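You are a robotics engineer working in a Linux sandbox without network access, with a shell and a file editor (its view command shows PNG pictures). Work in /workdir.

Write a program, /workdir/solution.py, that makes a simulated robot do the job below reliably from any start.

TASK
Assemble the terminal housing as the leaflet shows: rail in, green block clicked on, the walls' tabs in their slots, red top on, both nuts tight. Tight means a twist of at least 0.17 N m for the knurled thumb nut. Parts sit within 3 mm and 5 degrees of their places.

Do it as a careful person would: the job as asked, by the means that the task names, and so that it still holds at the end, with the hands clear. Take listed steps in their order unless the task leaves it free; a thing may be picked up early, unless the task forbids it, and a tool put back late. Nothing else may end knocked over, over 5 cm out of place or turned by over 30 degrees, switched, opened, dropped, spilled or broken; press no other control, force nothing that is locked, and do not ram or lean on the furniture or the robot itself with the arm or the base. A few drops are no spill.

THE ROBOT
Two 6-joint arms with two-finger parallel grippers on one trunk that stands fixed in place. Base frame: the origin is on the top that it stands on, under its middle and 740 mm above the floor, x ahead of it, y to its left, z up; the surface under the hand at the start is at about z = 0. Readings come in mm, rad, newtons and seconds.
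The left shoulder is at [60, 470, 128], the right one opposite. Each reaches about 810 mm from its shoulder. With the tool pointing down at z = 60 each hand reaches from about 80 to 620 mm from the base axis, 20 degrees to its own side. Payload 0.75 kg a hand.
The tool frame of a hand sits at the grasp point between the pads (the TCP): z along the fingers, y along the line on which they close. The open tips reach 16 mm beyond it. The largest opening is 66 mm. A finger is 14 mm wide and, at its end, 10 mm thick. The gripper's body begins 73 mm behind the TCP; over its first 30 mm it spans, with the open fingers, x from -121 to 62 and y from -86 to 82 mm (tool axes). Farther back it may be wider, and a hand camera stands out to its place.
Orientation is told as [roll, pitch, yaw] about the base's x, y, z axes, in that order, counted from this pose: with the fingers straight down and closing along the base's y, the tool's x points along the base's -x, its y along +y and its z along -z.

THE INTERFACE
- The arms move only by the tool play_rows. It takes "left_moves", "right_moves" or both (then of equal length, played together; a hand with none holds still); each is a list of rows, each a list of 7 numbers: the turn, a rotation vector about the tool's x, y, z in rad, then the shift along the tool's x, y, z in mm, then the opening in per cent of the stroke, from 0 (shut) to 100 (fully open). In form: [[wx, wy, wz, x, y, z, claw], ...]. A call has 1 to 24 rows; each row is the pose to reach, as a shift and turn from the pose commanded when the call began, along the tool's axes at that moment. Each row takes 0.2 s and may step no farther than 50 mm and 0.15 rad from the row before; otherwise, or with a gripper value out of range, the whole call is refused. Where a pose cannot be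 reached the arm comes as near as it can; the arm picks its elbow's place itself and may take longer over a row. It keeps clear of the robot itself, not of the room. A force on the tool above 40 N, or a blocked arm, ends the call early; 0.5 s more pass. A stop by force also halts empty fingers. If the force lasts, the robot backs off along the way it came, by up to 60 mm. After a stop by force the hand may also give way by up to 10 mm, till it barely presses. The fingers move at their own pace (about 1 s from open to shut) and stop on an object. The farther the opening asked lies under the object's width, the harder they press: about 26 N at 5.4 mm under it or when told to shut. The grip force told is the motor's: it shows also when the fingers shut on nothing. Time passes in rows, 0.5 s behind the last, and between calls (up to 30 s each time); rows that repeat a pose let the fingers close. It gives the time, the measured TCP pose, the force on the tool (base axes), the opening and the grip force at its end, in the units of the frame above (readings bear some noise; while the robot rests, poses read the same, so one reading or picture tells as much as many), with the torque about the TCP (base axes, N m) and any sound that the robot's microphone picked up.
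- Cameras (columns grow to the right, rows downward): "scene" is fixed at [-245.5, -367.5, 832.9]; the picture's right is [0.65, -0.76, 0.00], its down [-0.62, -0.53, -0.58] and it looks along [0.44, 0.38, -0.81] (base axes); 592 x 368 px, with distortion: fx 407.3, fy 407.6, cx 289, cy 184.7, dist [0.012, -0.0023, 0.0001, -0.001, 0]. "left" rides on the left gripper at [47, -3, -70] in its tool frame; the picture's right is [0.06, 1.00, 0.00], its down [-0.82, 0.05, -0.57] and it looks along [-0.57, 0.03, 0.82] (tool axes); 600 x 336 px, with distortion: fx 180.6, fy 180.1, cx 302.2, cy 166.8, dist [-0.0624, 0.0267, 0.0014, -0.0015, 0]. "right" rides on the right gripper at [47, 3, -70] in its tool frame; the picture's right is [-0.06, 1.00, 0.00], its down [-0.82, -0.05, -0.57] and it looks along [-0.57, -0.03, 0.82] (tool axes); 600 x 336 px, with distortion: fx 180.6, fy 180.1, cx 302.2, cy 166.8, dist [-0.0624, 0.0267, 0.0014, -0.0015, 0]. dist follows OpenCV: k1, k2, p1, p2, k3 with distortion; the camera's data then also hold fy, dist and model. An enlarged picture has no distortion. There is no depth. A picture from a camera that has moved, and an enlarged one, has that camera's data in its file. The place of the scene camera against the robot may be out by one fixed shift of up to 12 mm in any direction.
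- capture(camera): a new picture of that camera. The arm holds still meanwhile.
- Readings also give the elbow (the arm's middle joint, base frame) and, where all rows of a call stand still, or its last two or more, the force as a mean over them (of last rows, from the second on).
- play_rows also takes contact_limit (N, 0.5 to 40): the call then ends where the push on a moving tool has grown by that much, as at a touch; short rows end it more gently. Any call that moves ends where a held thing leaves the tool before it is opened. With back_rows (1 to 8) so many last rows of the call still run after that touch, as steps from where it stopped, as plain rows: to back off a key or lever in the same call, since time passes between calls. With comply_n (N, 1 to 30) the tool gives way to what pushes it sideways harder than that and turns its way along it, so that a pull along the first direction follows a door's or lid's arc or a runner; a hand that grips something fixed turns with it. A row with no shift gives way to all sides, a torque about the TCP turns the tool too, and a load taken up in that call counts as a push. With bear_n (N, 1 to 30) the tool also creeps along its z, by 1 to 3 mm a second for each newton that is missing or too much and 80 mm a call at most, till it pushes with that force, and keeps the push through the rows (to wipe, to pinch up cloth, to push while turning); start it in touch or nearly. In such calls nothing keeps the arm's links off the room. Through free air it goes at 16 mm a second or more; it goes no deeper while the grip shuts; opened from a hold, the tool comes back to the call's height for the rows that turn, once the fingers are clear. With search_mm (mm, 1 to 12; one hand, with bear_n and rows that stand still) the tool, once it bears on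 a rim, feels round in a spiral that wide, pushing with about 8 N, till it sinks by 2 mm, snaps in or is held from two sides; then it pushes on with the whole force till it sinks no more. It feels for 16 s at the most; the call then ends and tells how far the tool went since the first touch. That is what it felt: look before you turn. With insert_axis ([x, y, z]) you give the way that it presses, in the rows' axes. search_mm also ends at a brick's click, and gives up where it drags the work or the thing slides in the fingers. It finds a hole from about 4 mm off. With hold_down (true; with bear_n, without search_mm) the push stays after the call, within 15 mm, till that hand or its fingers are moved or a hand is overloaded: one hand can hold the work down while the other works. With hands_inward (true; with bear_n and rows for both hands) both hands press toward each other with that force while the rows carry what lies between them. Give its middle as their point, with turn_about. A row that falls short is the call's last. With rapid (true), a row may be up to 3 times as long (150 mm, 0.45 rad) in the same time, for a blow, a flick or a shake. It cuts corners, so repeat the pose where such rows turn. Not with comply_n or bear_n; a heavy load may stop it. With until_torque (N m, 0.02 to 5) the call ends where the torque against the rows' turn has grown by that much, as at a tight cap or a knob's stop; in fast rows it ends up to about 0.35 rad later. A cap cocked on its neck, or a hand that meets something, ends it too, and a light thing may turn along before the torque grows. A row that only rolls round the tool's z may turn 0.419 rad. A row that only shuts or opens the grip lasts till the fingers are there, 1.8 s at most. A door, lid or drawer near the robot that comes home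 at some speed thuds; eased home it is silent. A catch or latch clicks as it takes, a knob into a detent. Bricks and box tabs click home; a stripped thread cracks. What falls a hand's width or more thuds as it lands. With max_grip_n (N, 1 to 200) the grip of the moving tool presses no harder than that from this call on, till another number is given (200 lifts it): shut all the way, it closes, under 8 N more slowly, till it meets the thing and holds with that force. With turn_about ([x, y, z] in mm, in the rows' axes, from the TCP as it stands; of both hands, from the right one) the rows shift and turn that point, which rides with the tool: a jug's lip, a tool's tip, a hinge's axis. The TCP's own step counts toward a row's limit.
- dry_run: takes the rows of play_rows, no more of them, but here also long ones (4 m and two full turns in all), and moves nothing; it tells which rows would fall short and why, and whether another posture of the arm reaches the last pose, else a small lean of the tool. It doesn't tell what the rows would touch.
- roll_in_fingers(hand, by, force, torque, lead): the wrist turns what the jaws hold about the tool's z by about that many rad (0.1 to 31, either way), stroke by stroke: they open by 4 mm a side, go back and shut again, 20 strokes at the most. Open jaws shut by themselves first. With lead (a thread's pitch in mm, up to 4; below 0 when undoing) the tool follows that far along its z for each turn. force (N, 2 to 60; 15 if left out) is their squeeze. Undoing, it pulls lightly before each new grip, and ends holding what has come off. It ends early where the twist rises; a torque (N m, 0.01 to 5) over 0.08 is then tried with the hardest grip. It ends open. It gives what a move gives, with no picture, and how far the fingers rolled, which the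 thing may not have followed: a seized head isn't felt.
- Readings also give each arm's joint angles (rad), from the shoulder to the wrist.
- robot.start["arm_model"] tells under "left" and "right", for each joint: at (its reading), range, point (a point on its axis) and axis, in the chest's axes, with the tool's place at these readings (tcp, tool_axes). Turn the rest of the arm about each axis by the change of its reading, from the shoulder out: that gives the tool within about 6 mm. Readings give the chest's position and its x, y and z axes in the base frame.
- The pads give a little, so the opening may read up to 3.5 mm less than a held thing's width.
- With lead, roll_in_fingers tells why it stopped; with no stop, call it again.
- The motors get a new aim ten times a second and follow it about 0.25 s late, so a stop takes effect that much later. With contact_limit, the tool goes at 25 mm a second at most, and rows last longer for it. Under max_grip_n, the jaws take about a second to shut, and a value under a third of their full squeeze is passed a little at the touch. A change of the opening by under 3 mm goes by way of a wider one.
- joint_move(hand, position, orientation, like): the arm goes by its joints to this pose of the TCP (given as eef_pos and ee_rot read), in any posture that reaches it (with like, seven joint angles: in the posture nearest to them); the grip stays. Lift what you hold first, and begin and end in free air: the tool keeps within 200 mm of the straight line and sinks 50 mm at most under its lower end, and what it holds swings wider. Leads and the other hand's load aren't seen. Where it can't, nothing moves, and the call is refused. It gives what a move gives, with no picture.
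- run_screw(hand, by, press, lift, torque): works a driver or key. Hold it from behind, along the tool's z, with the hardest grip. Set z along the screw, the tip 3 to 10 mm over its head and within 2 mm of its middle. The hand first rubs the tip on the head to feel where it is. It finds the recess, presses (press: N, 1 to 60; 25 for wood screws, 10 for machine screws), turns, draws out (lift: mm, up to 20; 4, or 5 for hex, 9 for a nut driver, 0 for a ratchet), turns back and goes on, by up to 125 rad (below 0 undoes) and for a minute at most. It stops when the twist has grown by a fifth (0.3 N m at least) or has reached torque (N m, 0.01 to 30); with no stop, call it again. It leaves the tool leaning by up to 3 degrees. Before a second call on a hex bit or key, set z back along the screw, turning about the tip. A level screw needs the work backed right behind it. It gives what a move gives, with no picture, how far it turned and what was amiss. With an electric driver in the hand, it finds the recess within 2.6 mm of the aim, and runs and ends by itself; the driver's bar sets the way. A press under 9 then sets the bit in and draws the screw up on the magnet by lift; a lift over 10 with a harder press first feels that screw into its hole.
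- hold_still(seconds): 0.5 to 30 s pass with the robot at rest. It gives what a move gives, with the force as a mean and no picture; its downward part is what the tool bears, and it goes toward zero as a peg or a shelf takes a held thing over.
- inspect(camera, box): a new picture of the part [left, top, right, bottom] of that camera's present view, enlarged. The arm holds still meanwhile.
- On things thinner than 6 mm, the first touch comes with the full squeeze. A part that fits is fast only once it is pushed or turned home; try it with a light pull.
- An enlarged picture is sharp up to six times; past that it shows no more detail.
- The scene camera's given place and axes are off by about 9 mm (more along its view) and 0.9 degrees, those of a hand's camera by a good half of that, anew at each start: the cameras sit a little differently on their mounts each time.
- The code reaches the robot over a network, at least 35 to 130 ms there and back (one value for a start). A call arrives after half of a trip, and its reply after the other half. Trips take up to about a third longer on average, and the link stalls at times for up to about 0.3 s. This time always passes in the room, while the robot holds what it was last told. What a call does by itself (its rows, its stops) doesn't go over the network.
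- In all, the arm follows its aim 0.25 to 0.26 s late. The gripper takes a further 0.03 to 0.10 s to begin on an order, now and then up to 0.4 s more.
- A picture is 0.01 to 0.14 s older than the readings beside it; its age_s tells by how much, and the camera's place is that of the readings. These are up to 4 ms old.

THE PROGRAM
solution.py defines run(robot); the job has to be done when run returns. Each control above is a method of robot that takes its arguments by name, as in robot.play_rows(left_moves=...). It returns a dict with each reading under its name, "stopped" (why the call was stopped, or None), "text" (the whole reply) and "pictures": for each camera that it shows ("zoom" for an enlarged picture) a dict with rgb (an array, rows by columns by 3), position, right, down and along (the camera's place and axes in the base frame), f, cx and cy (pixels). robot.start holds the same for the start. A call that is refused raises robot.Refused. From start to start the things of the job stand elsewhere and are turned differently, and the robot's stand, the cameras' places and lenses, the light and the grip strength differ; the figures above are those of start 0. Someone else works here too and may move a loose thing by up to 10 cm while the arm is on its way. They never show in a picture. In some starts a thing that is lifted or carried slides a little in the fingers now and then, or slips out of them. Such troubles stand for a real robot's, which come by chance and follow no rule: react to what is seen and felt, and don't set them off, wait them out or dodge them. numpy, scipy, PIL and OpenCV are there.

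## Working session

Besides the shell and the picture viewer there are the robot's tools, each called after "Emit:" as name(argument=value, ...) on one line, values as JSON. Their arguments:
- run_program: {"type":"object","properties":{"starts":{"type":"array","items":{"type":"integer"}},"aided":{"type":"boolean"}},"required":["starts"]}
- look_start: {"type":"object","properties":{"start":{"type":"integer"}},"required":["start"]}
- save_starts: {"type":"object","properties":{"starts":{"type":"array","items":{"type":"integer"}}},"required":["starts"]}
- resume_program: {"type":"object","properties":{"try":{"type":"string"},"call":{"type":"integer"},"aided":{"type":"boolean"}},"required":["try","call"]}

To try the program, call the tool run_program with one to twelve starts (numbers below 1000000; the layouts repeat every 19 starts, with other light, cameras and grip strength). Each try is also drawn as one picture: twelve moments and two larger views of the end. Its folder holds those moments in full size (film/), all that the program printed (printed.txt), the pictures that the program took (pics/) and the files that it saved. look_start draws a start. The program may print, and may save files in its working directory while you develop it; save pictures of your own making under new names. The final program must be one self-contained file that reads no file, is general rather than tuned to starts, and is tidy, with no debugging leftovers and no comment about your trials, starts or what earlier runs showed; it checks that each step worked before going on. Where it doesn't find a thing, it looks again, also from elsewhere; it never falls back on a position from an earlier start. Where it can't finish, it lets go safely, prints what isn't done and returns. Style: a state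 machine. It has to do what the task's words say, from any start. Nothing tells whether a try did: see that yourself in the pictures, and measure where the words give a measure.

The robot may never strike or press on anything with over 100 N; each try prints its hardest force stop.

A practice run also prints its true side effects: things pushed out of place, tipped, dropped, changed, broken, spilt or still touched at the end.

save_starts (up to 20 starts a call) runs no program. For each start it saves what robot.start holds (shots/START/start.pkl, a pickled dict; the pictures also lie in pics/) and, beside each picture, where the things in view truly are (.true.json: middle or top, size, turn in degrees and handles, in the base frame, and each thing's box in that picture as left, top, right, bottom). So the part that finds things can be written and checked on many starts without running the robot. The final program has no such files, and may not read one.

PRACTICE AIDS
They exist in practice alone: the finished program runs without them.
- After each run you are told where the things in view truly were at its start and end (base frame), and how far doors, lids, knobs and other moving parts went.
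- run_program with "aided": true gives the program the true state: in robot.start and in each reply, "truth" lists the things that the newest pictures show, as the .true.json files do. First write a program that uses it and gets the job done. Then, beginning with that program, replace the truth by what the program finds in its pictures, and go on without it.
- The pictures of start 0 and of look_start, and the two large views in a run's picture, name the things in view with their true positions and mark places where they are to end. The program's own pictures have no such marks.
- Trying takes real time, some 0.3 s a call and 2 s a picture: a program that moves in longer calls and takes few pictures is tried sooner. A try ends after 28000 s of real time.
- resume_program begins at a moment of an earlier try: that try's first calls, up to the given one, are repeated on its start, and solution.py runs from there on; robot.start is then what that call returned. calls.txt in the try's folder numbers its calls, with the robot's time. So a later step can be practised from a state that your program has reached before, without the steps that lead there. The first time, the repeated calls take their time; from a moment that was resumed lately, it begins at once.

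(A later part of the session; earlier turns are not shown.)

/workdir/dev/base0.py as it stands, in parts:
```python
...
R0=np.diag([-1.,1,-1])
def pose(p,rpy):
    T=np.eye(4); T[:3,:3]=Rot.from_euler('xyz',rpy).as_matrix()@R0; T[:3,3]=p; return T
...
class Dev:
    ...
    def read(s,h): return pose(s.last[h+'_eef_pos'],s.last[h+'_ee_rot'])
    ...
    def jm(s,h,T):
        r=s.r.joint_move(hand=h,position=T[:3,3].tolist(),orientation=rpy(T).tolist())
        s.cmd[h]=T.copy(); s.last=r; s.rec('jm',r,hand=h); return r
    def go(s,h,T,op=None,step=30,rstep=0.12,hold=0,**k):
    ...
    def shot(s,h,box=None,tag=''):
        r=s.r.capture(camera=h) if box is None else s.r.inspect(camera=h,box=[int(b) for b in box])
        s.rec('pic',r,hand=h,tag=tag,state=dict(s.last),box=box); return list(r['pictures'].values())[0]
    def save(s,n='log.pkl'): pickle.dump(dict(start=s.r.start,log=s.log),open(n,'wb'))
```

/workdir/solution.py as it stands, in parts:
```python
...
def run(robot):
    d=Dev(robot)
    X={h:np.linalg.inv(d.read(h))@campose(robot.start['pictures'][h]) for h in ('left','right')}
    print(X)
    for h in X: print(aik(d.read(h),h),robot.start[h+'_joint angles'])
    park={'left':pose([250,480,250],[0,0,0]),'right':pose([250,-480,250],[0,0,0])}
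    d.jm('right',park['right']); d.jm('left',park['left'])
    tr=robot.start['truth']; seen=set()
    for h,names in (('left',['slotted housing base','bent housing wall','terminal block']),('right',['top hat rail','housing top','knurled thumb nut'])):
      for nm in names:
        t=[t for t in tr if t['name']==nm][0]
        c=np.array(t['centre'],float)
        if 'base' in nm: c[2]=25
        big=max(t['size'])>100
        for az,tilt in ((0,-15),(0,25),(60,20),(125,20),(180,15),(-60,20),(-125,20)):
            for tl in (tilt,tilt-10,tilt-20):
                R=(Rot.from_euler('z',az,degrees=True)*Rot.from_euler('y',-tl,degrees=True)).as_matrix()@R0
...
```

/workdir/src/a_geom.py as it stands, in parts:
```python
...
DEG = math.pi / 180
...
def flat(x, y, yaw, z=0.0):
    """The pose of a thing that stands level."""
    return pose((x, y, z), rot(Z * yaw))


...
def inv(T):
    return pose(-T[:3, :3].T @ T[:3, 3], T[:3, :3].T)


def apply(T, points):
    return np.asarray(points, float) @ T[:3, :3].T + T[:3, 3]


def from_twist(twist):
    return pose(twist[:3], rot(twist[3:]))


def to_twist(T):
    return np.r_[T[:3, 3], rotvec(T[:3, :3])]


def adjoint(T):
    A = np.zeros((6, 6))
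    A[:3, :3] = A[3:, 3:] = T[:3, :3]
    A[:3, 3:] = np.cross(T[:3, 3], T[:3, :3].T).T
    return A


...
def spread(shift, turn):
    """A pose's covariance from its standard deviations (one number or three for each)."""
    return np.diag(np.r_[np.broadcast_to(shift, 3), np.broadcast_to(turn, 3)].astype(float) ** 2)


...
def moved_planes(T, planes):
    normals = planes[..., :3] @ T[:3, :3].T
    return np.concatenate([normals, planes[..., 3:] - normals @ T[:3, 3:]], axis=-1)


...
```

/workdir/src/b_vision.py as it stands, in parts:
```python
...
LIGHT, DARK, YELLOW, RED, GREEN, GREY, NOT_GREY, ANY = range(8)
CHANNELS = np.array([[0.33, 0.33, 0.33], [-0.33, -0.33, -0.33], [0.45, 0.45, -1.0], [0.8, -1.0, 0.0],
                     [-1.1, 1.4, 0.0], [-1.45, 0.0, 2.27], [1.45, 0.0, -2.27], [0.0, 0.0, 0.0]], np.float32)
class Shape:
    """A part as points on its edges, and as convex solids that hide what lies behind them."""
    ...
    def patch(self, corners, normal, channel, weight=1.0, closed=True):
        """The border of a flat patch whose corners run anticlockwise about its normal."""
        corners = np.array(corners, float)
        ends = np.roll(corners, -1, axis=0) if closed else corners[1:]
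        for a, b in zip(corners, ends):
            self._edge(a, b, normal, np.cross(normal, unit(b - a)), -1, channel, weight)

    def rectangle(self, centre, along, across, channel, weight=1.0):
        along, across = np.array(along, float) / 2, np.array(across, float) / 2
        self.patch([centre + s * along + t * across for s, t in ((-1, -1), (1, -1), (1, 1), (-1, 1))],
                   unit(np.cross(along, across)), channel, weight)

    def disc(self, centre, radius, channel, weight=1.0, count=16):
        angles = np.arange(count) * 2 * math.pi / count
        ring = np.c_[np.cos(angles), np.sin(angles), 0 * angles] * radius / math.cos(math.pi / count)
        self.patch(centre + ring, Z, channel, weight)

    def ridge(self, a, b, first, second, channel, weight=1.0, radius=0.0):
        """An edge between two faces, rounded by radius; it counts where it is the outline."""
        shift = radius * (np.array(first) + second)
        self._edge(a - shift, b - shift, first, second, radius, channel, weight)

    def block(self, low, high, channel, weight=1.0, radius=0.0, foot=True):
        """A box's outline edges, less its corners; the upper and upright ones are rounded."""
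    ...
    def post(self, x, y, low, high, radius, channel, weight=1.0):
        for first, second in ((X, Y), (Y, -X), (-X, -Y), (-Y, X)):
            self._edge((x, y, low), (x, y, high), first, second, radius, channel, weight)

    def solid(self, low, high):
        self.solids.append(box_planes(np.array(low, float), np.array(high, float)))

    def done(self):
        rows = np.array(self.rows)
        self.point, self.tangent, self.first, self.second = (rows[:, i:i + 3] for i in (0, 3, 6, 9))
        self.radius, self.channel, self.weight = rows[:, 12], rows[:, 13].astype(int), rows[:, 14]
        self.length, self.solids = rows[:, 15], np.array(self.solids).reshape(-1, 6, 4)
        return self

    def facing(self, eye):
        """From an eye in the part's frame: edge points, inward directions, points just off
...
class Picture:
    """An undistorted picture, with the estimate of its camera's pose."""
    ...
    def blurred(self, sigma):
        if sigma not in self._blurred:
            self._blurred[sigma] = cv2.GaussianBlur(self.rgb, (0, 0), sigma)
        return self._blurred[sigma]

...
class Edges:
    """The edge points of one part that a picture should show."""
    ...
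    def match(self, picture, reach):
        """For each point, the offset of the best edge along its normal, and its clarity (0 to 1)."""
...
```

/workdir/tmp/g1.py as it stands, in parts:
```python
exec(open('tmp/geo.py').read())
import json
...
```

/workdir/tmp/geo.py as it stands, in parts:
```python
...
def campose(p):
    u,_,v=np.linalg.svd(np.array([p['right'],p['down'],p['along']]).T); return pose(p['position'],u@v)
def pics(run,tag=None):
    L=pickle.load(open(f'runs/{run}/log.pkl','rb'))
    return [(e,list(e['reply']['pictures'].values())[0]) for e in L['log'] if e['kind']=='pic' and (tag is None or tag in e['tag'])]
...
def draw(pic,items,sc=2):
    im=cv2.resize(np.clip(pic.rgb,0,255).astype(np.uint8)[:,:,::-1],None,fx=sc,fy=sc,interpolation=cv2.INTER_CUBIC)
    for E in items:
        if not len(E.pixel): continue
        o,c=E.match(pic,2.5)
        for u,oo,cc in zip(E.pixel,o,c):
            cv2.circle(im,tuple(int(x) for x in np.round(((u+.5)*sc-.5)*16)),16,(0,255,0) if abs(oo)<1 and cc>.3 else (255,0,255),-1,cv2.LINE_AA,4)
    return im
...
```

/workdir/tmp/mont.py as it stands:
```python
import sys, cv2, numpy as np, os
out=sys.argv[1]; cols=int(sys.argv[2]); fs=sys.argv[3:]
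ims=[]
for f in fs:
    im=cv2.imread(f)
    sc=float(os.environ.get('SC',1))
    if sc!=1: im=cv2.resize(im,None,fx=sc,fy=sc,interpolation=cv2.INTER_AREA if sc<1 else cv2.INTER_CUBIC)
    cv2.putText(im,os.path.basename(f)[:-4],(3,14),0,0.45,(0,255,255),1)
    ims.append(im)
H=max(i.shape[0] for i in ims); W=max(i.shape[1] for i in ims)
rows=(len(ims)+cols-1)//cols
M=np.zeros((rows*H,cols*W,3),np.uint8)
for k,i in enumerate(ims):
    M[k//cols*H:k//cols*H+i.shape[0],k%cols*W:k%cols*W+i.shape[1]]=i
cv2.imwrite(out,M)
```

View /workdir/tmp/a.png

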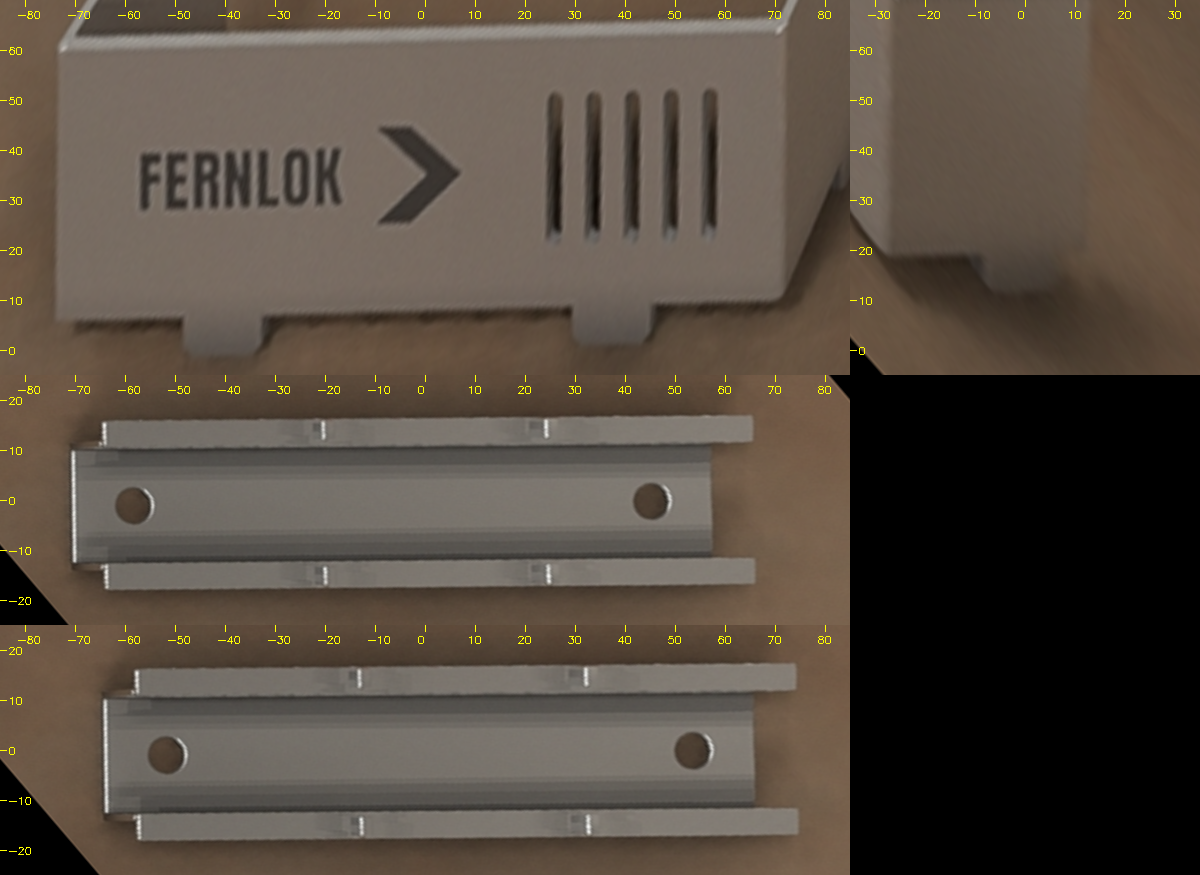

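```bash
cd /workdir; cat >> src/b_vision.py <<'E'


class Body:
    """A part in a fit. Its doubt counts from the world, or from the camera of `rides_with`."""

    def __init__(self, shape, place, doubt, rides_with=None):
        self.shape, self.place, self.doubt, self.rides_with = shape, place, doubt, rides_with


class Fit:
    """Finds the poses of cameras and parts together, from the parts' edges in the pictures."""

    PIXEL_NOISE = 0.9

    def __init__(self, pictures, bodies, screens=()):
        """screens: solids that hide things, each as (the picture or body they move with, planes)."""
        self.pictures, self.bodies, self.screens = list(pictures), list(bodies), list(screens)
        self.slot = {id(node): slice(6 * i, 6 * i + 6) for i, node in enumerate(self.pictures + self.bodies)}
        self.size = 6 * len(self.slot)
        self.priors = [(None, p, p.camera, np.linalg.inv(p.doubt)) for p in self.pictures]
        self.priors += [(b.rides_with, b, inv(self._pose(b.rides_with)) @ b.place, np.linalg.inv(b.doubt))
                        for b in self.bodies]
        self.pairs = []
        self.covariance = np.linalg.inv(self._prior_terms()[0])
        self.random = np.random.default_rng(0)

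    @staticmethod
    def _pose(node):
        return np.eye(4) if node is None else node.camera if isinstance(node, Picture) else node.place

    def _move(self, step):
        for picture in self.pictures:
            picture.camera = picture.camera @ from_twist(step[self.slot[id(picture)]])
        for body in self.bodies:
            body.place = body.place @ from_twist(step[self.slot[id(body)]])

    def _between(self, a, b):
        """The pose of b seen from a, and its derivative by the state."""
        relative = inv(self._pose(a)) @ self._pose(b)
        J = np.zeros((6, self.size))
        J[:, self.slot[id(b)]] = np.eye(6)
        if a is not None:
            J[:, self.slot[id(a)]] = -adjoint(inv(relative))
        return relative, J

    def _prior_terms(self):
        H, g = np.zeros((self.size, self.size)), np.zeros(self.size)
        for a, b, expected, information in self.priors:
            relative, J = self._between(a, b)
            H += J.T @ information @ J
            g -= J.T @ information @ to_twist(inv(expected) @ relative)
        return H, g

    def edges(self, picture, body):
        solids = [moved_planes(b.place, b.shape.solids) for b in self.bodies]
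        solids += [moved_planes(self._pose(node), planes) for node, planes in self.screens]
        return Edges(picture, body.shape, body.place, np.concatenate(solids))

    def _pixel_slopes(self, picture, body, points):
        local, J = self._between(picture, body)
        seen = apply(local, points)
        lens = np.zeros((len(points), 2, 3))
        lens[:, 0, 0] = lens[:, 1, 1] = 1
        lens[:, :, 2] = -seen[:, :2] / seen[:, 2:]
        shift = lens @ local[:3, :3] * (picture.f / seen[:, 2])[:, None, None]
        return np.concatenate([shift, np.cross(points[:, None], shift)], axis=2) @ J

    def search(self, picture, body):
        """Tries poses all over the present doubt and moves to the one whose edges suit best."""
        edges = self.edges(picture, body)
        usable = np.flatnonzero(edges.channel != ANY)
        if len(usable) < 8:
            return
        pick = usable[np.linspace(0, len(usable) - 1, min(len(usable), 160)).astype(int)]
        root = np.linalg.cholesky(self.covariance + 1e-12 * np.eye(self.size))
        slopes = self._pixel_slopes(picture, body, edges.point[pick]).reshape(-1, self.size) @ root
        _, gains, modes = np.linalg.svd(slopes, full_matrices=False)
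        gains, modes = gains[:6] / math.sqrt(len(pick)) + 1e-6, modes[:6]
        shifts = (slopes @ modes.T).astype(np.float32)
        used, layer = np.unique(edges.channel[pick], return_inverse=True)
        normal, weight = edges.normal[pick].astype(np.float32), edges.weight[pick].astype(np.float32)
        pool = np.zeros((1, 6))
        for sigma, radius, count, kept in ((2.5, None, 7000, 40), (2.5, 7, 3000, 20), (1.5, 3, 2000, 8),
                                           (1.2, 1.3, 1000, 1)):
            smooth = picture.blurred(sigma)
            planes = [smooth @ CHANNELS[c] for c in used]
            level = (smooth.mean(axis=2) + 25) * 8 / sigma
            gx, gy = (np.pad([cv2.Sobel(p, -1, i, 1 - i) / level for p in planes], ((0, 0), (1, 1), (1, 1)))
                      for i in (1, 0))
            width = 1.3 * np.ones(6) if radius is None else np.minimum(0.7, radius / gains)
            trials = pool[np.arange(count) % len(pool)] + self.random.normal(size=(count, 6)) * width
            trials = np.r_[pool, trials]
            at = edges.pixel[pick] + (trials.astype(np.float32) @ shifts.T).reshape(len(trials), -1, 2)
            u, v = (np.clip(at[..., i] + 1.5, 0, picture.size[i] + 1).astype(np.int32) for i in (0, 1))
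            response = gx[layer, v, u] * normal[:, 0] + gy[layer, v, u] * normal[:, 1]
            merit = (response / (np.abs(response) + 0.06)) @ weight / weight.sum() - 0.004 * (trials ** 2).sum(1)
            pool = trials[np.argsort(-merit)[:kept]]
        self._move(root @ modes.T @ pool[0])

    def refine(self, reaches=(6, 3, 2, 2)):
        """Gauss-Newton on the distances to the nearest suitable edges."""
        for reach in reaches:
            terms = []
            for picture, body in self.pairs:
                edges = self.edges(picture, body)
                if len(edges.pixel):
                    offset, clarity = edges.match(picture, reach)
                    J = np.einsum("ni,nij->nj", edges.normal, self._pixel_slopes(picture, body, edges.point))
                    terms.append((J, offset, clarity * edges.weight))
            if not terms:
                return
            J, offset, weight = (np.concatenate(t) for t in zip(*terms))
            H0, g0 = self._prior_terms()
            step = np.zeros(self.size)
            for softness in (0.6 * reach, 0.35 * reach, 0.3 * reach):
                w = weight / (1 + ((offset - J @ step) / softness) ** 2) ** 2 / self.PIXEL_NOISE ** 2
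                H = H0 + J.T @ (J * w[:, None])
                step = np.linalg.solve(H, g0 + J.T @ (w * offset))
            self._move(step)
            self.covariance = np.linalg.inv(H)

    def add(self, picture, body):
        self.search(picture, body)
        self.pairs.append((picture, body))
        self.refine()

    def support(self, picture, body):
        """The share of the expected edges that the picture bears out, and how many there are."""
        edges = self.edges(picture, body)
        known = edges.channel != ANY
        if known.sum() < 6:
            return 0.0, 0
        offset, clarity = edges.match(picture, 3)
        good = (np.abs(offset) < 1.2) * np.minimum(1, 2 * clarity)
        return float(np.average(good[known], weights=edges.weight[known])), int(known.sum())

    def doubt(self, a, b):
        """The covariance of b's pose seen from a."""
        J = self._between(a, b)[1]
        return J @ self.covariance @ J.T
E
cat > tmp/shapes_p.py <<'E'
def mk_base(p):
    s=Shape(); H=p['H']
    s.block((-p['L'],-p['W'],0),(p['L'],p['W'],H),YELLOW,0.6,p['r'],foot=False)
    for i in (-1,1):
        for j in (-1,1):
            s.rectangle((i*p['sx'],j*p['sy'],H),X*p['sl'],Y*p['sw'],DARK)
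            s.rectangle((i*p['ex'],j*p['ey'],H),X*p['sw'],Y*p['sl'],DARK)
        s.post(i*p['stud'],0,H+3,p['top']-3,p['sr'],GREY)
        s.disc((i*p['stud'],0,p['top']),p['tr'],ANY,count=10)
        s.solid((i*p['stud']-2.2,-2.2,H),(i*p['stud']+2.2,2.2,p['top']))
    return s.done()
BASE=dict(L=87,W=57,H=14,r=3,sx=40,sy=44,ex=74,ey=16,sl=18,sw=3.5,stud=55,top=80,sr=3,tr=2)
def mk_wall(p):
    s=Shape(); L,W,H,t,b=p['L'],22,p['H'],p['t'],p['b']; F=p['F']-22
    s.patch([(-L,-W,H),(L,-W,H),(L,F,H),(L-t,F,H),(L-t,t-W,H),(t-L,t-W,H),(t-L,F,H),(-L,F,H)],Z,GREY)
    s.solid((-L,-W,b),(L,t-W,H))
    for i in (-1,1):
        s.solid((i*L,-W,b),(i*(L-t),F,H))
        s.ridge((i*L,-W,b+1),(i*L,-W,H-1),i*X,-Y,ANY,.3)
        s.ridge((i*L,F,b+1),(i*L,F,H-1),i*X,Y,ANY,.3)
        s.ridge((i*(L-t),F,b+1),(i*(L-t),F,H-1),-i*X,Y,ANY,.3)
        for y,n in ((-W,-Y),(t-W,Y)):
            s.ridge((i*(p['tx']+8.5),y,b),(i*(L-2),y,b),n,-Z,ANY,.3)
            s.ridge((0,y,b),(i*(p['tx']-8.5),y,b),n,-Z,ANY,.3)
            s.ridge((i*p['tx']-6,y,0),(i*p['tx']+6,y,0),n,-Z,ANY,.3)
            for k in (-1,1): s.ridge((i*p['tx']+k*p['tw'],y,2.5),(i*p['tx']+k*p['tw'],y,b-.5),n,k*X,ANY,.3)
    for k in range(5):
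        for j in (-1,1):
          for y,n in ((-W,-Y),(t-W,Y)):
            x=p['v0']+k*p['vd']+j*p['vw']
            s.ridge((x,y,24),(x,y,48),n,-j*X,ANY,.3)
    x0,x1,x2,zc,dz=p['c0'],p['c1'],p['c2'],p['cz'],p['cd']
    s.patch([(x0,-W,zc-dz),(x0+x1,-W,zc-dz),(x2+x1,-W,zc),(x0+x1,-W,zc+dz),(x0,-W,zc+dz),(x2,-W,zc)],-Y,DARK)
    return s.done()
WALL=dict(L=75,H=63,t=2,b=8,F=44,tx=40,tw=8,v0=28,vd=8,vw=1.5,c0=-8.5,c1=6.5,c2=2,cz=35,cd=10)
def mk_rail(p):
    s=Shape(); L,W,H,t,I=p['L'],p['W'],p['H'],p['t'],p['I']
    for j in (-1,1):
        s.rectangle((0,j*(W+I)/2,H),X*2*L,Y*(W-I),GREY,0.) 
        s.patch([(j*L,j*I,H),(j*L,j*W,H),(-j*L,j*W,H),(-j*L,j*I,H)],Z,GREY,closed=False)
        s.ridge((-L,j*I,H),(L,j*I,H),Z,-j*Y,ANY,.3)
        s.patch([(j*L,-I+1,t),(j*L,I-1,t)],Z,GREY,closed=False)
        s.disc((j*p['hx'],0,t),p['hr'],NOT_GREY)
        s.solid((-L,j*I,H-t),(L,j*W,H)); s.solid((-L,j*I,0),(L,j*(I+t),H))
        for i in (-1,1):
            s.rectangle((i*p['bx'],j*p['by'],19),X*p['bl'],Y*p['bw'],ANY,.5)
            s.solid((i*p['bx']-p['bl']/2,j*p['by']-p['bw']/2,H),(i*p['bx']+p['bl']/2,j*p['by']+p['bw']/2,19))
    s.solid((-L,-I,0),(L,I,t))
    s.rows=[r for r in s.rows if r[14]>0]
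    return s.done()
RAIL=dict(L=68,W=17.5,H=15,t=1.5,I=12,hx=55,hr=4,bx=23.5,by=15,bl=3,bw=4)
def mk_top(p):
    s=Shape(); H=p['H']
    s.block((-p['L'],-p['W'],0),(p['L'],p['W'],H),RED,0.7,p['r'],foot=False)
    for i in (-1,1):
        s.disc((i*p['hx'],0,H),p['hr'],DARK,2)
        s.patch([(i*p['l'],i*p['w'],H+p['t']),(i*p['l'],i*p['f'],H+p['t']),(-i*p['l'],i*p['f'],H+p['t']),(-i*p['l'],i*p['w'],H+p['t'])],Z,GREY,closed=False)
    s.rectangle((0,0,p['top']),X*2*p['l'],Y*2*p['w'],GREY)
    s.solid((-p['l'],-p['w'],H),(p['l'],p['w'],p['top']))
    return s.done()
TOP=dict(L=78.5,W=48.5,H=10,r=2,hx=55,hr=3.7,l=18,w=7,f=15,t=1.5,top=30)
def mk_block(p):
    s=Shape(); H=p['H']
    s.block((-p['L'],-p['W'],p['b']),(p['L'],p['W'],H),GREEN,1,0.5,foot=False)
    s.rectangle((0,0,H),X*2*p['sl'],Y*2*p['sw'],GREY)
    for i in range(-2,3):
        for j in (-1,1): s.disc((i*p['d'],j*p['y'],H+p['sz']),p['r'],LIGHT,.5,8)
    return s.done()
BLOCK=dict(L=20,W=21,b=5,H=30.5,sl=19.5,sw=2.7,d=8,y=11,r=2.2,sz=.4)
E
cat > tmp/g2.py <<'E'
exec(open('tmp/geo.py').read()); exec(open('tmp/shapes_p.py').read())
import os
JOBS={'base':(mk_base,BASE,flat(231,-5,-88*DEG),['L','top']),'wall':(mk_wall,WALL,flat(242,253,-73*DEG),['L','H']),'rail':(mk_rail,RAIL,flat(231,-355,0),['L','H']),
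 'top':(mk_top,TOP,flat(318,-222,-2*DEG),['hx','top']),'block':(mk_block,BLOCK,flat(371,-60,-147*DEG),['L','H'])}
def geofit(mk,P,views,fixed,ff=False,its=8):
    P=dict(P); keys=[k for k in P if k not in fixed]
    for it in range(its):
        S=mk(P); Ss=[mk({**P,k:P[k]+1e-4}) for k in keys]
        n=len(keys)+1; H=np.eye(n+6*len(views))*1e-6; g=np.zeros(len(H)); H[:n,:n]+=np.eye(n)*.5; H[n-1,n-1]=1e2 if ff else 1e14; res=[]
        for k,pic in enumerate(views):
            b=Body(S,np.eye(4),spread(1,1)); F=Fit([pic],[b]); E=F.edges(pic,b); o,c=E.match(pic,4 if it<3 else 2)
            sl=np.einsum('ni,nij->nj',E.normal,F._pixel_slopes(pic,b,E.point)); eye=pic.camera[:3,3]
            J=np.zeros((len(o),len(H))); J[:,n+6*k:n+6*k+6]=sl[:,:6]
            for m,S2 in enumerate(Ss):
                if len(S2.point)==len(S.point): J[:,m]=((S2.facing(eye)[0][E.index]-E.point)/1e-4*sl[:,6:9]).sum(1)
            J[:,n-1]=((E.pixel-pic.centre)*E.normal).sum(1)
            w=c*E.weight/(1+(o/(2 if it<3 else .7))**2)**2/.25; H+=J.T@(J*w[:,None]); g+=J.T@(w*o); res.append(np.sqrt(np.average(o*o,weights=w)))
        d=np.linalg.solve(H,g); sd=np.sqrt(np.diag(np.linalg.inv(H)))
        for m,k in enumerate(keys): P[k]+=d[m]
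        for k,pic in enumerate(views): pic.camera=pic.camera@from_twist(d[n+6*k:n+6*k+6]); pic.f*=1+d[n-1]
    print({k:(round(float(P[k]),2),round(float(sd[m]),2)) for m,k in enumerate(keys)}); print('res',np.round(res,2))
    return P
if __name__=='__main__':
  for name in sys.argv[1:]:
    mk,P,T,fixed=JOBS[name]; views=[]; ims=[]; S=mk(P)
    for e,p in pics('005_start0',name if name!='top' else 'housing top'):
        pic=Picture(p,inv(T)@campose(p),spread(6,3*DEG)); pic.c0=pic.camera; pic.f0=pic.f
        b=Body(S,np.eye(4),spread(1e-3,1e-5)); F=Fit([pic],[b]); F.add(pic,b); F.refine()
        sup=F.support(pic,b); print(name,sup,to_twist(inv(pic.c0)@pic.camera)*[1,1,1,57,57,57])
        if sup[0]>.45: views.append(pic)
    P=geofit(mk,P,views,fixed,ff=os.environ.get('FF')); S=mk(P); print('f',views[0].f/views[0].f0)
    for pic in views:
        b=Body(S,np.eye(4),spread(1,1)); ims.append(draw(pic,[Fit([pic],[b]).edges(pic,b)],1.5))
        print(to_twist(inv(pic.c0)@pic.camera)*[1,1,1,57,57,57])
    ims+=[ims[0]*0]*4
    cv2.imwrite(f'tmp/{name}.png',np.vstack([np.hstack(ims[i:i+2]) for i in (0,2)]))
E
time FF=1 python3 tmp/g2.py base wall rail top block
```

```text
base (0.7756751776726564, 370) [-10.487  -9.852  -0.297  -3.772   1.131  -0.535]
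base (0.7747698189947007, 317) [-9.163 -6.192 -8.701 -3.914 -1.446 -0.479]
base (0.8084242021049743, 300) [ -1.736 -10.059  -8.777  -2.132  -2.133  -2.747]
base (0.7756550585982395, 298) [ 7.261 -3.296 -5.613  1.839 -2.022 -3.035]
base (0.7557727204297642, 314) [ 4.781  0.726 -0.918  3.384 -0.266 -1.144]
base (0.8440870718037246, 297) [-7.136 -1.53  -0.367 -2.118  0.561  2.719]
base (0.8213227485319656, 326) [-1.778  3.097  1.737  3.025  1.191  1.835]
{'W': (57.07, 0.02), 'H': (15.92, 0.1), 'r': (1.01, 0.1), 'sx': (40.0, 0.04), 'sy': (44.01, 0.02), 'ex': (74.02, 0.03), 'ey': (15.02, 0.04), 'sl': (17.29, 0.05), 'sw': (2.8, 0.02), 'stud': (55.0, 0.03), 'sr': (3.03, 0.01), 'tr': (2.04, 0.02)}
res [0.16 0.2  0.2  0.19 0.16 0.18 0.19]
f 0.9994520740508015
[-10.418  -8.634  -3.585  -3.782   1.138  -0.528]
[ -9.085  -3.457 -10.393  -3.892  -1.452  -0.496]
[ -0.284  -8.241 -11.604  -2.283  -2.479  -2.85 ]
[ 6.371 -1.706 -8.4    1.642 -1.845 -2.937]
[ 4.637  3.27  -3.027  3.352 -0.281 -1.127]
[-8.132  0.579 -2.635 -2.203  0.808  2.803]
[-1.008  3.242 -0.917  2.461  0.966  1.814]
wall (1.0, 159) [-4.07  -4.357 -3.758 -3.516  1.303  1.342]
wall (1.0, 183) [-6.56  -0.226 -6.201 -3.717 -2.078  0.073]
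wall (1.0, 171) [ -4.681  -4.212 -10.699  -2.543  -2.998  -1.872]
wall (1.0, 159) [ 1.958  1.098 -7.192  3.133 -2.064 -1.16 ]
wall (1.0, 88) [ 3.036 -3.139  7.458 -0.912 -0.278  1.362]
wall (1.0, 127) [-0.946  0.757 -5.727  3.268 -0.268  0.962]
{'t': (2.25, 0.01), 'b': (8.27, 0.17), 'F': (44.3, 0.06), 'tx': (40.0, 1.41), 'tw': (7.91, 0.17), 'v0': (27.85, 0.09), 'vd': (7.98, 0.03), 'vw': (1.53, 0.06), 'c0': (-8.7, 0.29), 'c1': (6.75, 0.18), 'c2': (2.36, 0.2), 'cz': (35.62, 0.1), 'cd': (9.86, 0.18)}
res [0.11 0.15 0.2  0.21 0.17 0.28]
f 1.0006494590522008
[-5.873 -4.383 -3.357 -3.491  1.7    1.617]
[-7.175 -0.252 -6.018 -3.72  -1.952  0.167]
[ -3.708  -3.186 -10.404  -2.292  -3.223  -1.995]
[ 2.149  0.655 -7.299  3.074 -2.119 -1.187]
[-13.776  31.83   51.822  10.269   1.803   4.01 ]
[-0.135  1.224 -5.706  3.414 -0.417  0.861]
rail (0.973437915287602, 104) [ 1.989 -1.25   7.572 -1.871  1.753  1.438]
rail (0.946924460078015, 108) [3.203 2.875 5.745 1.848 1.608 1.473]
rail (0.9442910320337085, 128) [ 4.037  6.833 11.039 -1.707 -1.068 -0.274]
rail (0.9516506587068906, 129) [ 2.066  4.277 10.897 -0.639 -2.389 -1.411]
rail (0.9239886357414838, 98) [-1.653  7.684 11.436  1.385 -2.026 -1.283]
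rail (0.8914093483869211, 140) [-1.875  1.503  4.496  2.577 -0.096  0.279]
rail (0.9284818311309362, 130) [-5.908  1.688  9.019  1.577 -0.892 -0.385]
{'W': (17.47, 0.03), 't': (1.38, 0.1), 'I': (12.16, 0.05), 'hx': (55.09, 0.04), 'hr': (3.79, 0.02), 'bx': (23.25, 0.06), 'by': (15.03, 0.05), 'bl': (2.34, 0.1), 'bw': (4.03, 0.1)}
res [0.14 0.16 0.23 0.19 0.13 0.31 0.21]
f 1.0008250609652258
[ 0.884  0.369  8.799 -1.423  2.033  1.545]
[3.16  2.784 5.832 1.863 1.612 1.485]
[ 4.584  6.414 11.094 -1.771 -1.19  -0.339]
[ 2.165  5.906 11.652 -0.149 -2.439 -1.334]
[-1.273  9.425 12.865  1.903 -2.093 -1.353]
[-2.64   2.589  5.199  2.931  0.062  0.419]
[-6.666  4.096 10.132  2.273 -0.681 -0.44 ]
top (0.7958835201410902, 189) [-0.018 -1.888  9.217 -1.261  2.236  2.014]
top (0.73768917307286, 217) [ 2.607 -0.475  2.946  0.553  1.255  2.128]
top (0.7795562963887407, 187) [ 5.737  4.517  9.501 -2.28  -0.794  0.945]
top (0.7521323391234411, 198) [ 2.2    9.868 14.261  0.097 -2.489 -0.417]
top (0.7979537600766399, 195) [-0.507  9.223 16.179  1.559 -2.521 -1.171]
top (0.845240363029832, 195) [-5.095  3.151  6.99   3.006  0.519  1.192]
top (0.8244986651559437, 230) [-5.769  5.729  9.575  2.315 -1.079  0.206]
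{'L': (78.43, 0.06), 'W': (48.43, 0.05), 'H': (10.1, 0.1), 'r': (1.16, 0.18), 'hr': (3.65, 0.01), 'l': (17.88, 0.03), 'w': (7.72, 0.02), 'f': (15.88, 0.02), 't': (1.47, 0.09)}
res [0.22 0.23 0.22 0.21 0.23 0.2  0.2 ]
f 1.0014695931365254
[ 2.486 -1.217  8.618 -1.18   1.64   1.783]
[ 3.052 -0.561  2.073  0.439  1.194  2.017]
[ 5.935  3.957  8.623 -2.517 -0.834  0.934]
[ 4.026  6.296 11.867 -0.938 -2.686 -0.957]
[-0.648  8.987 14.828  1.378 -2.494 -1.137]
[-4.432  1.023  5.045  2.308  0.477  0.954]
[-5.839  6.223  8.995  2.361 -1.054  0.194]
block (0.47328528825060595, 152) [-8.716  4.419 -5.093 -0.967 -0.731  0.952]
block (0.6432432432432432, 119) [-11.145  12.952   5.105   3.516   2.109   3.164]
{'W': (21.91, 0.05), 'b': (5.0, 1.41), 'sl': (19.67, 0.04), 'sw': (2.97, 0.01), 'd': (8.04, 0.02), 'y': (12.06, 0.03), 'r': (2.11, 0.01), 'sz': (0.12, 0.04)}
res [0.19 0.15]
f 0.9957366059463257
[ -8.591  -4.954 -10.819  -4.311  -0.362  -0.152]
[-8.384 -0.367 -2.604 -1.695  1.319  2.773]
real	0m22.065s
user	0m30.753s
sys	0m0.678s
```

```bash
cd /workdir; SC=0.5 python3 tmp/mont.py tmp/a.png 2 tmp/base.png tmp/wall.png tmp/rail.png tmp/top.png
cat > solution.py <<'E'
import sys; sys.path.insert(0,'/workdir/dev')
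from base0 import *; from kin0 import *
def campose(p):
    T=np.eye(4); T[:3,:3]=np.array([p['right'],p['down'],p['along']]).T; T[:3,3]=p['position']; return T
def run(robot):
    d=Dev(robot)
    X={h:np.linalg.inv(d.read(h))@campose(robot.start['pictures'][h]) for h in ('left','right')}
    park={'left':pose([250,480,250],[0,0,0]),'right':pose([250,-480,250],[0,0,0])}
    d.jm('right',park['right']); d.jm('left',park['left'])
    def look(h,tcp,yaw,tilt,pts,tag):
        T=np.eye(4); T[:3,:3]=(Rot.from_euler('z',yaw,degrees=True)*Rot.from_euler('y',-tilt,degrees=True)).as_matrix()@R0; T[:3,3]=tcp
        U=T.copy(); U[2,3]=170
        try: d.jm(h,U)
        except robot.Refused as e: print('refused',tag,e); return
        d.go(h,T)
        p=d.shot(h,[0,0,600,336],tag=tag)
        for P,w in pts:
            c=np.linalg.inv(campose(p))@np.r_[P,1]; u=c[:2]/c[2]*180+[302,167]
            d.shot(h,[u[0]-w/2,u[1]-w*.28,u[0]+w/2,u[1]+w*.28],tag=tag)
        d.go(h,U)
    look('left',[120,210,45],20,20,[([230,290,5],120),([238,215,5],120)],'wall')
    look('left',[215,400,45],-95,20,[([230,330,5],120)],'wall')
    look('left',[345,70,40],-60,15,[([371,-60,10],110)],'block')
    d.jm('left',park['left'])
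    look('right',[120,-330,40],118,20,[([66,-220,5],100)],'nut')
    look('right',[150,-225,40],0,20,[([240,-222,10],160)],'top')
    look('right',[400,-355,40],180,20,[([300,-355,10],120)],'rail')
    look('right',[200,-150,75],72,20,[([233,-60,78],100)],'stud')
    for op in (100,60,30,0):
        d.go('right',pose([200,-330,200],[0,0,0]),op,hold=2); d.shot('right',[0,0,600,336],tag='finger')
    d.save()
E
```

```text
(no output)
```

View /workdir/tmp/a.png

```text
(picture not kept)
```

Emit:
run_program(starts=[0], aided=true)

```text
start 0: the program ran to its end; ended at 57 s after 47 calls; force stops 0; side effects: none; picture: runs/006_start0/film.png
truly, at the start (base frame, mm): slotted housing base middle [231.0, -5.0, 40.0], turned -88.0 degrees; top hat rail middle [231.0, -355.0, 10.0], turned 180.0 degrees; bent housing wall middle [242.0, 253.0, 32.0], turned -73.0 degrees; bent housing wall middle [340.0, 225.0, 32.0], turned 96.0 degrees; housing top middle [318.0, -222.0, 15.0], turned 178.0 degrees; terminal block middle [371.0, -60.0, 16.0], turned -147.0 degrees; knurled thumb nut middle [66.0, -220.0, 8.0], turned -99.0 degrees; knurled thumb nut middle [315.0, -141.0, 8.0], turned -92.0 degrees; housing leaflet middle [595.0, -59.0, 133.0], turned -93.0 degrees
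truly, at the end (base frame, mm): slotted housing base middle [231.0, -5.0, 40.0], turned -88.0 degrees; top hat rail middle [231.0, -355.0, 10.0], turned 180.0 degrees; bent housing wall middle [242.0, 253.0, 32.0], turned -73.0 degrees; bent housing wall middle [340.0, 225.0, 32.0], turned 96.0 degrees; housing top middle [318.0, -222.0, 15.0], turned 178.0 degrees; terminal block middle [371.0, -60.0, 16.0], turned -147.0 degrees; knurled thumb nut middle [66.0, -220.0, 8.0], turned -99.0 degrees; knurled thumb nut middle [315.0, -141.0, 8.0], turned -92.0 degrees
```

```bash
cd /workdir; python3 tmp/mont.py tmp/b.png 3 runs/006*/pics/*zoom.png
```

```text
(no output)
```

View /workdir/tmp/b.png

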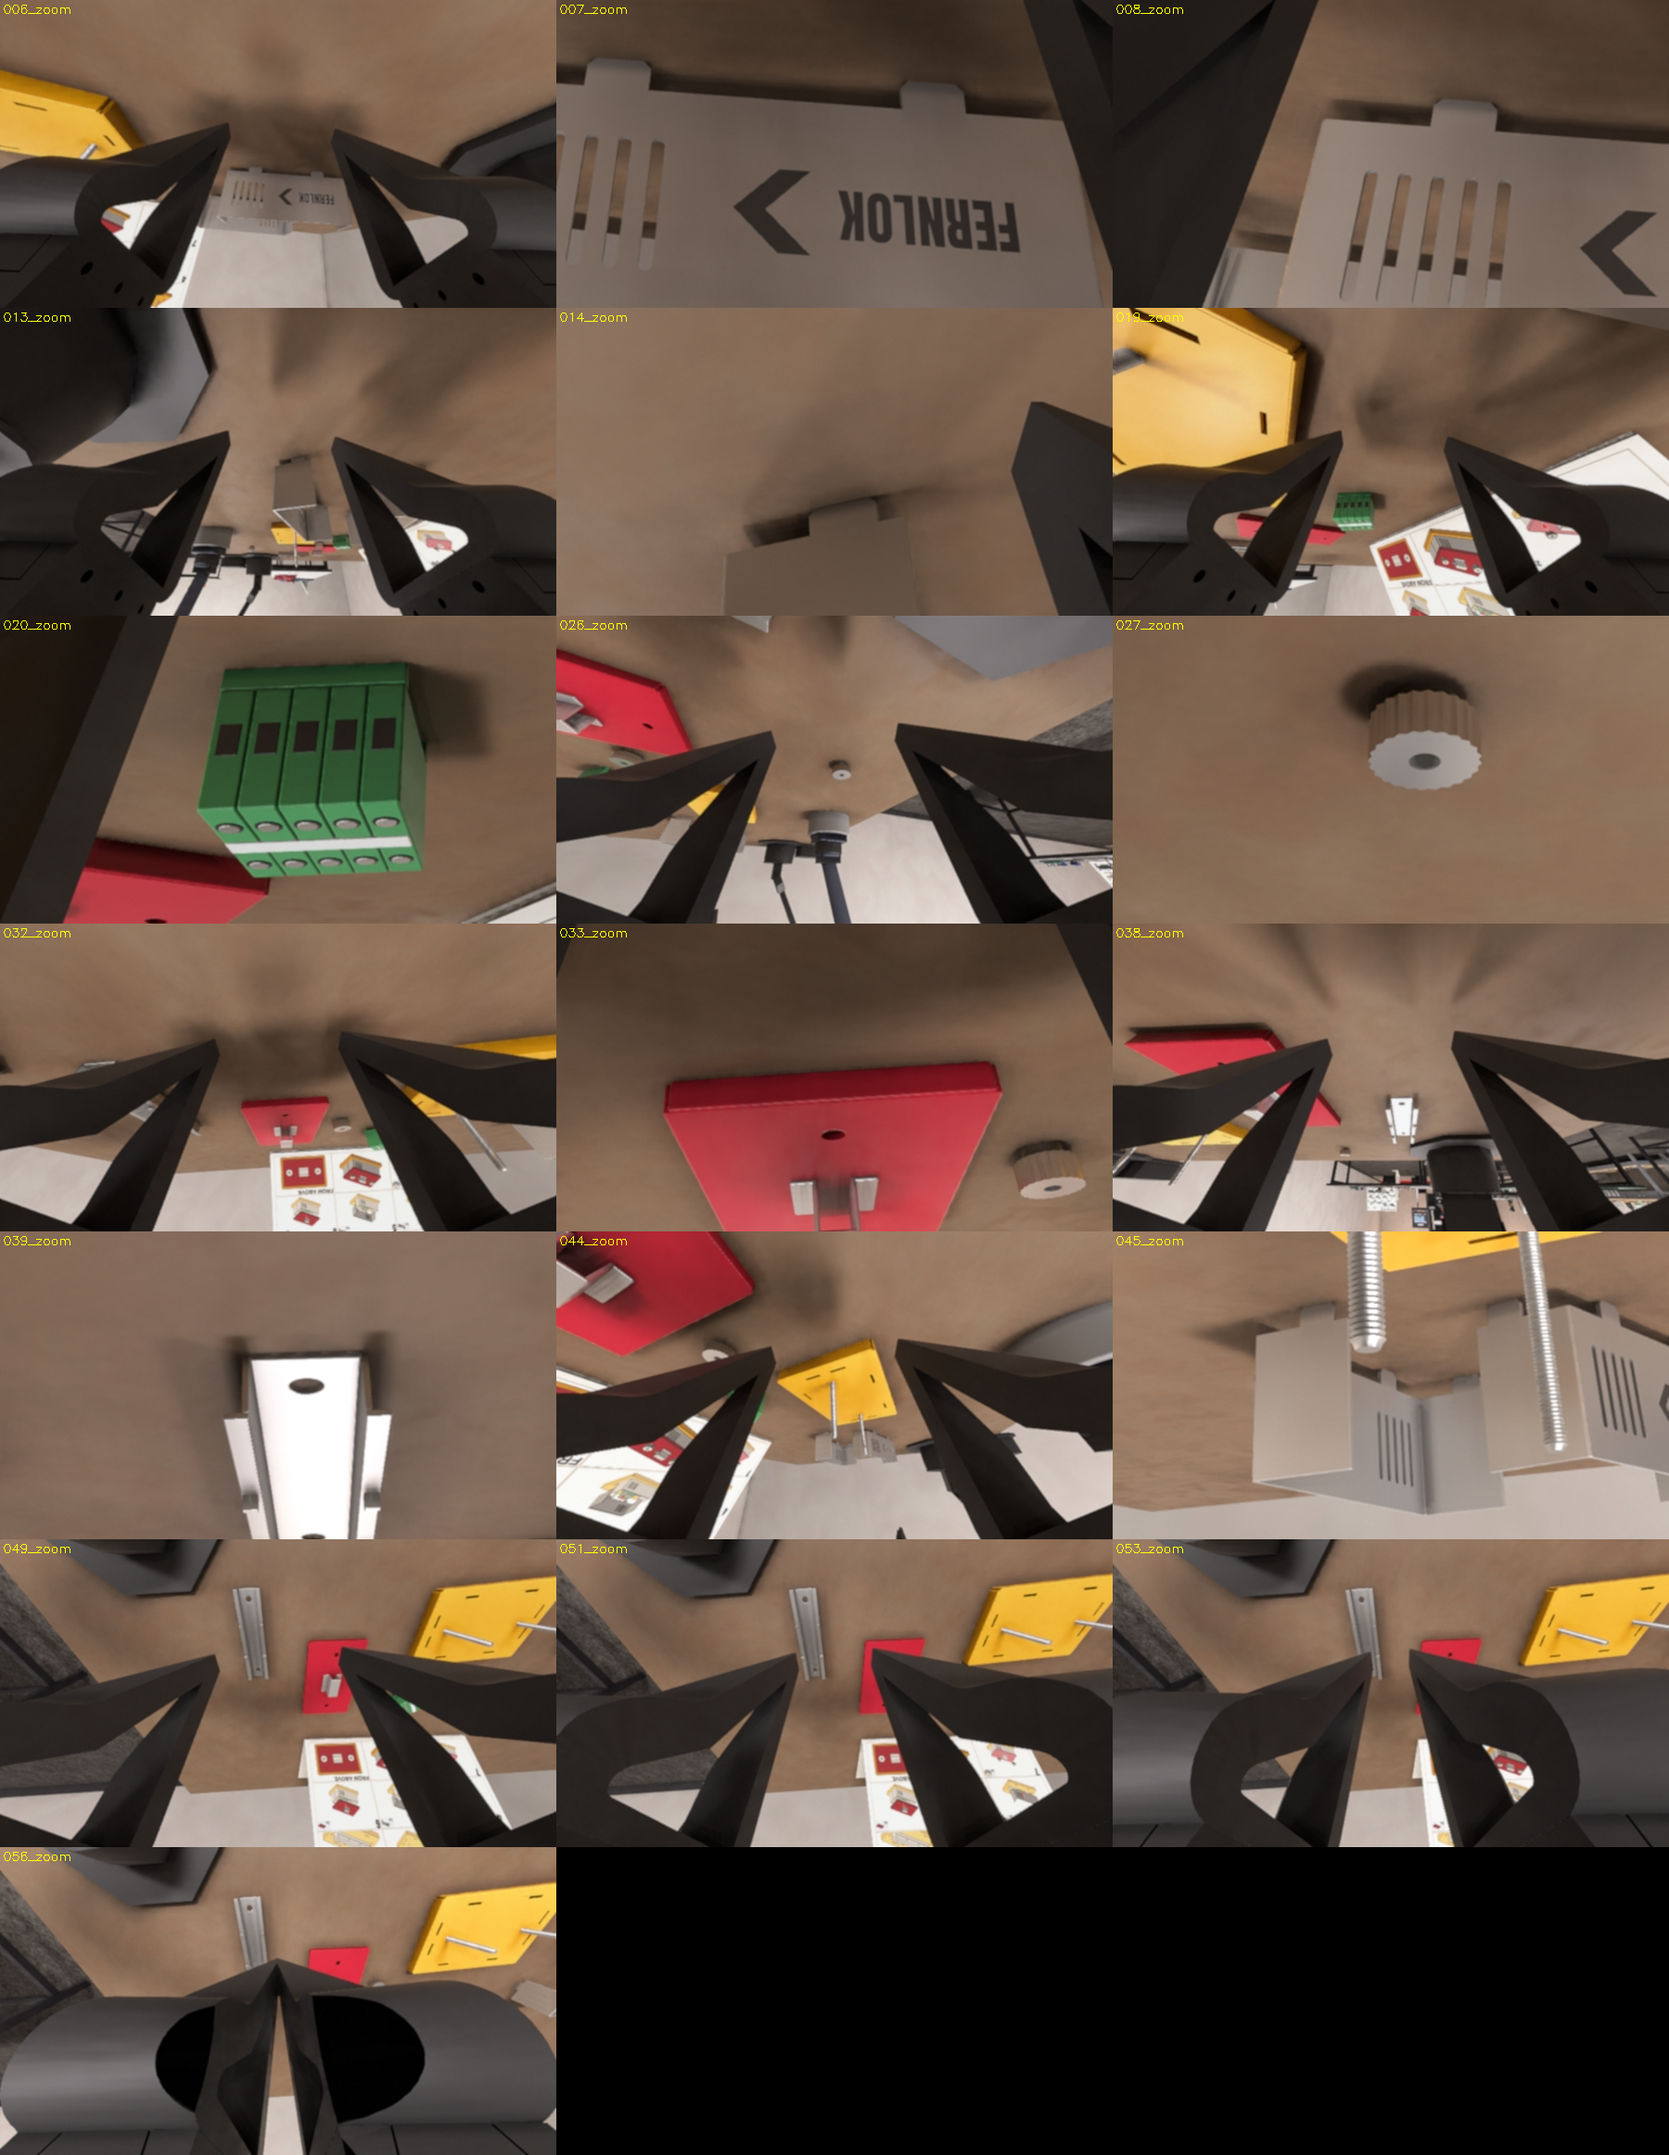

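```bash
cd /workdir; cat > solution.py <<'E'
import sys; sys.path.insert(0,'/workdir/dev')
from base0 import *; from kin0 import *
def campose(p):
    T=np.eye(4); T[:3,:3]=np.array([p['right'],p['down'],p['along']]).T; T[:3,3]=p['position']; return T
def run(robot):
    d=Dev(robot); rng=np.random.default_rng(int(robot.start['left_eef_pos'][0]))
    X={h:np.linalg.inv(d.read(h))@campose(robot.start['pictures'][h]) for h in ('left','right')}
    K={h:Kin(robot.start['arm_model'][h],np.array(robot.start['chest position'])) for h in X}
    park={'left':pose([250,480,250],[0,0,0]),'right':pose([250,-480,250],[0,0,0])}
    d.jm('right',park['right']); d.jm('left',park['left'])
    c=np.array([t for t in robot.start['truth'] if 'base' in t['name']][0]['centre'],float); c[2]=25
    for h in X:
        n=0
        while n<22:
            R=(Rot.from_rotvec(np.r_[rng.normal(size=2)*(0.4 if n%2 else 0.05),0])*Rot.from_euler('z',rng.uniform(-3.1,3.1))).as_matrix()@R0
            px=rng.uniform(-1,1)*(170 if n%2==0 else 60)
            dr=R@X[h][:3,:3]@np.array([px/180,(68-167)/180,1.]); dr/=np.linalg.norm(dr)
            dist=rng.uniform(230,420)
            T=np.eye(4); T[:3,:3]=R; T[:3,3]=c-dist*dr-R@X[h][:3,3]
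            q=aik(T,h)
            if not(okq(q,.15) and abs(q[3])<1.2 and np.hypot(*T[:2,3])>170 and T[0,3]>100 and T[0,3]<360 and T[2,3]>135): continue
            try: d.jm(h,T)
            except robot.Refused as e: print('refused'); continue
            s=rng.choice([-1,1],6); q=K[h].ik(T,q)
            d.go(h,K[h].fk(q-s*0.03)); d.go(h,K[h].fk(q+s*0.03),hold=1,step=15); d.log[-1]['s']=s
            x=np.clip(300+px,150,450)
            d.shot(h,[x-150,0,x+150,168],tag='cal'); n+=1
        if h=='left':
            T=pose(c+[30,0,140],[0,0,0]); d.jm(h,T); q=K[h].ik(T,aik(T,h))
            q-=0.03; d.go(h,K[h].fk(q)); q+=0.05; d.go(h,K[h].fk(q))
            for i in range(30):
                if i<12: q+=0.0007
                elif i<16: pass
                elif i<24: q+=0.0015
                else: q+=0.003
                d.go(h,K[h].fk(q)); d.shot(h,[150,0,450,168],tag='step')
        d.jm(h,park[h])
    d.save()
E
```

```text
(no output)
```

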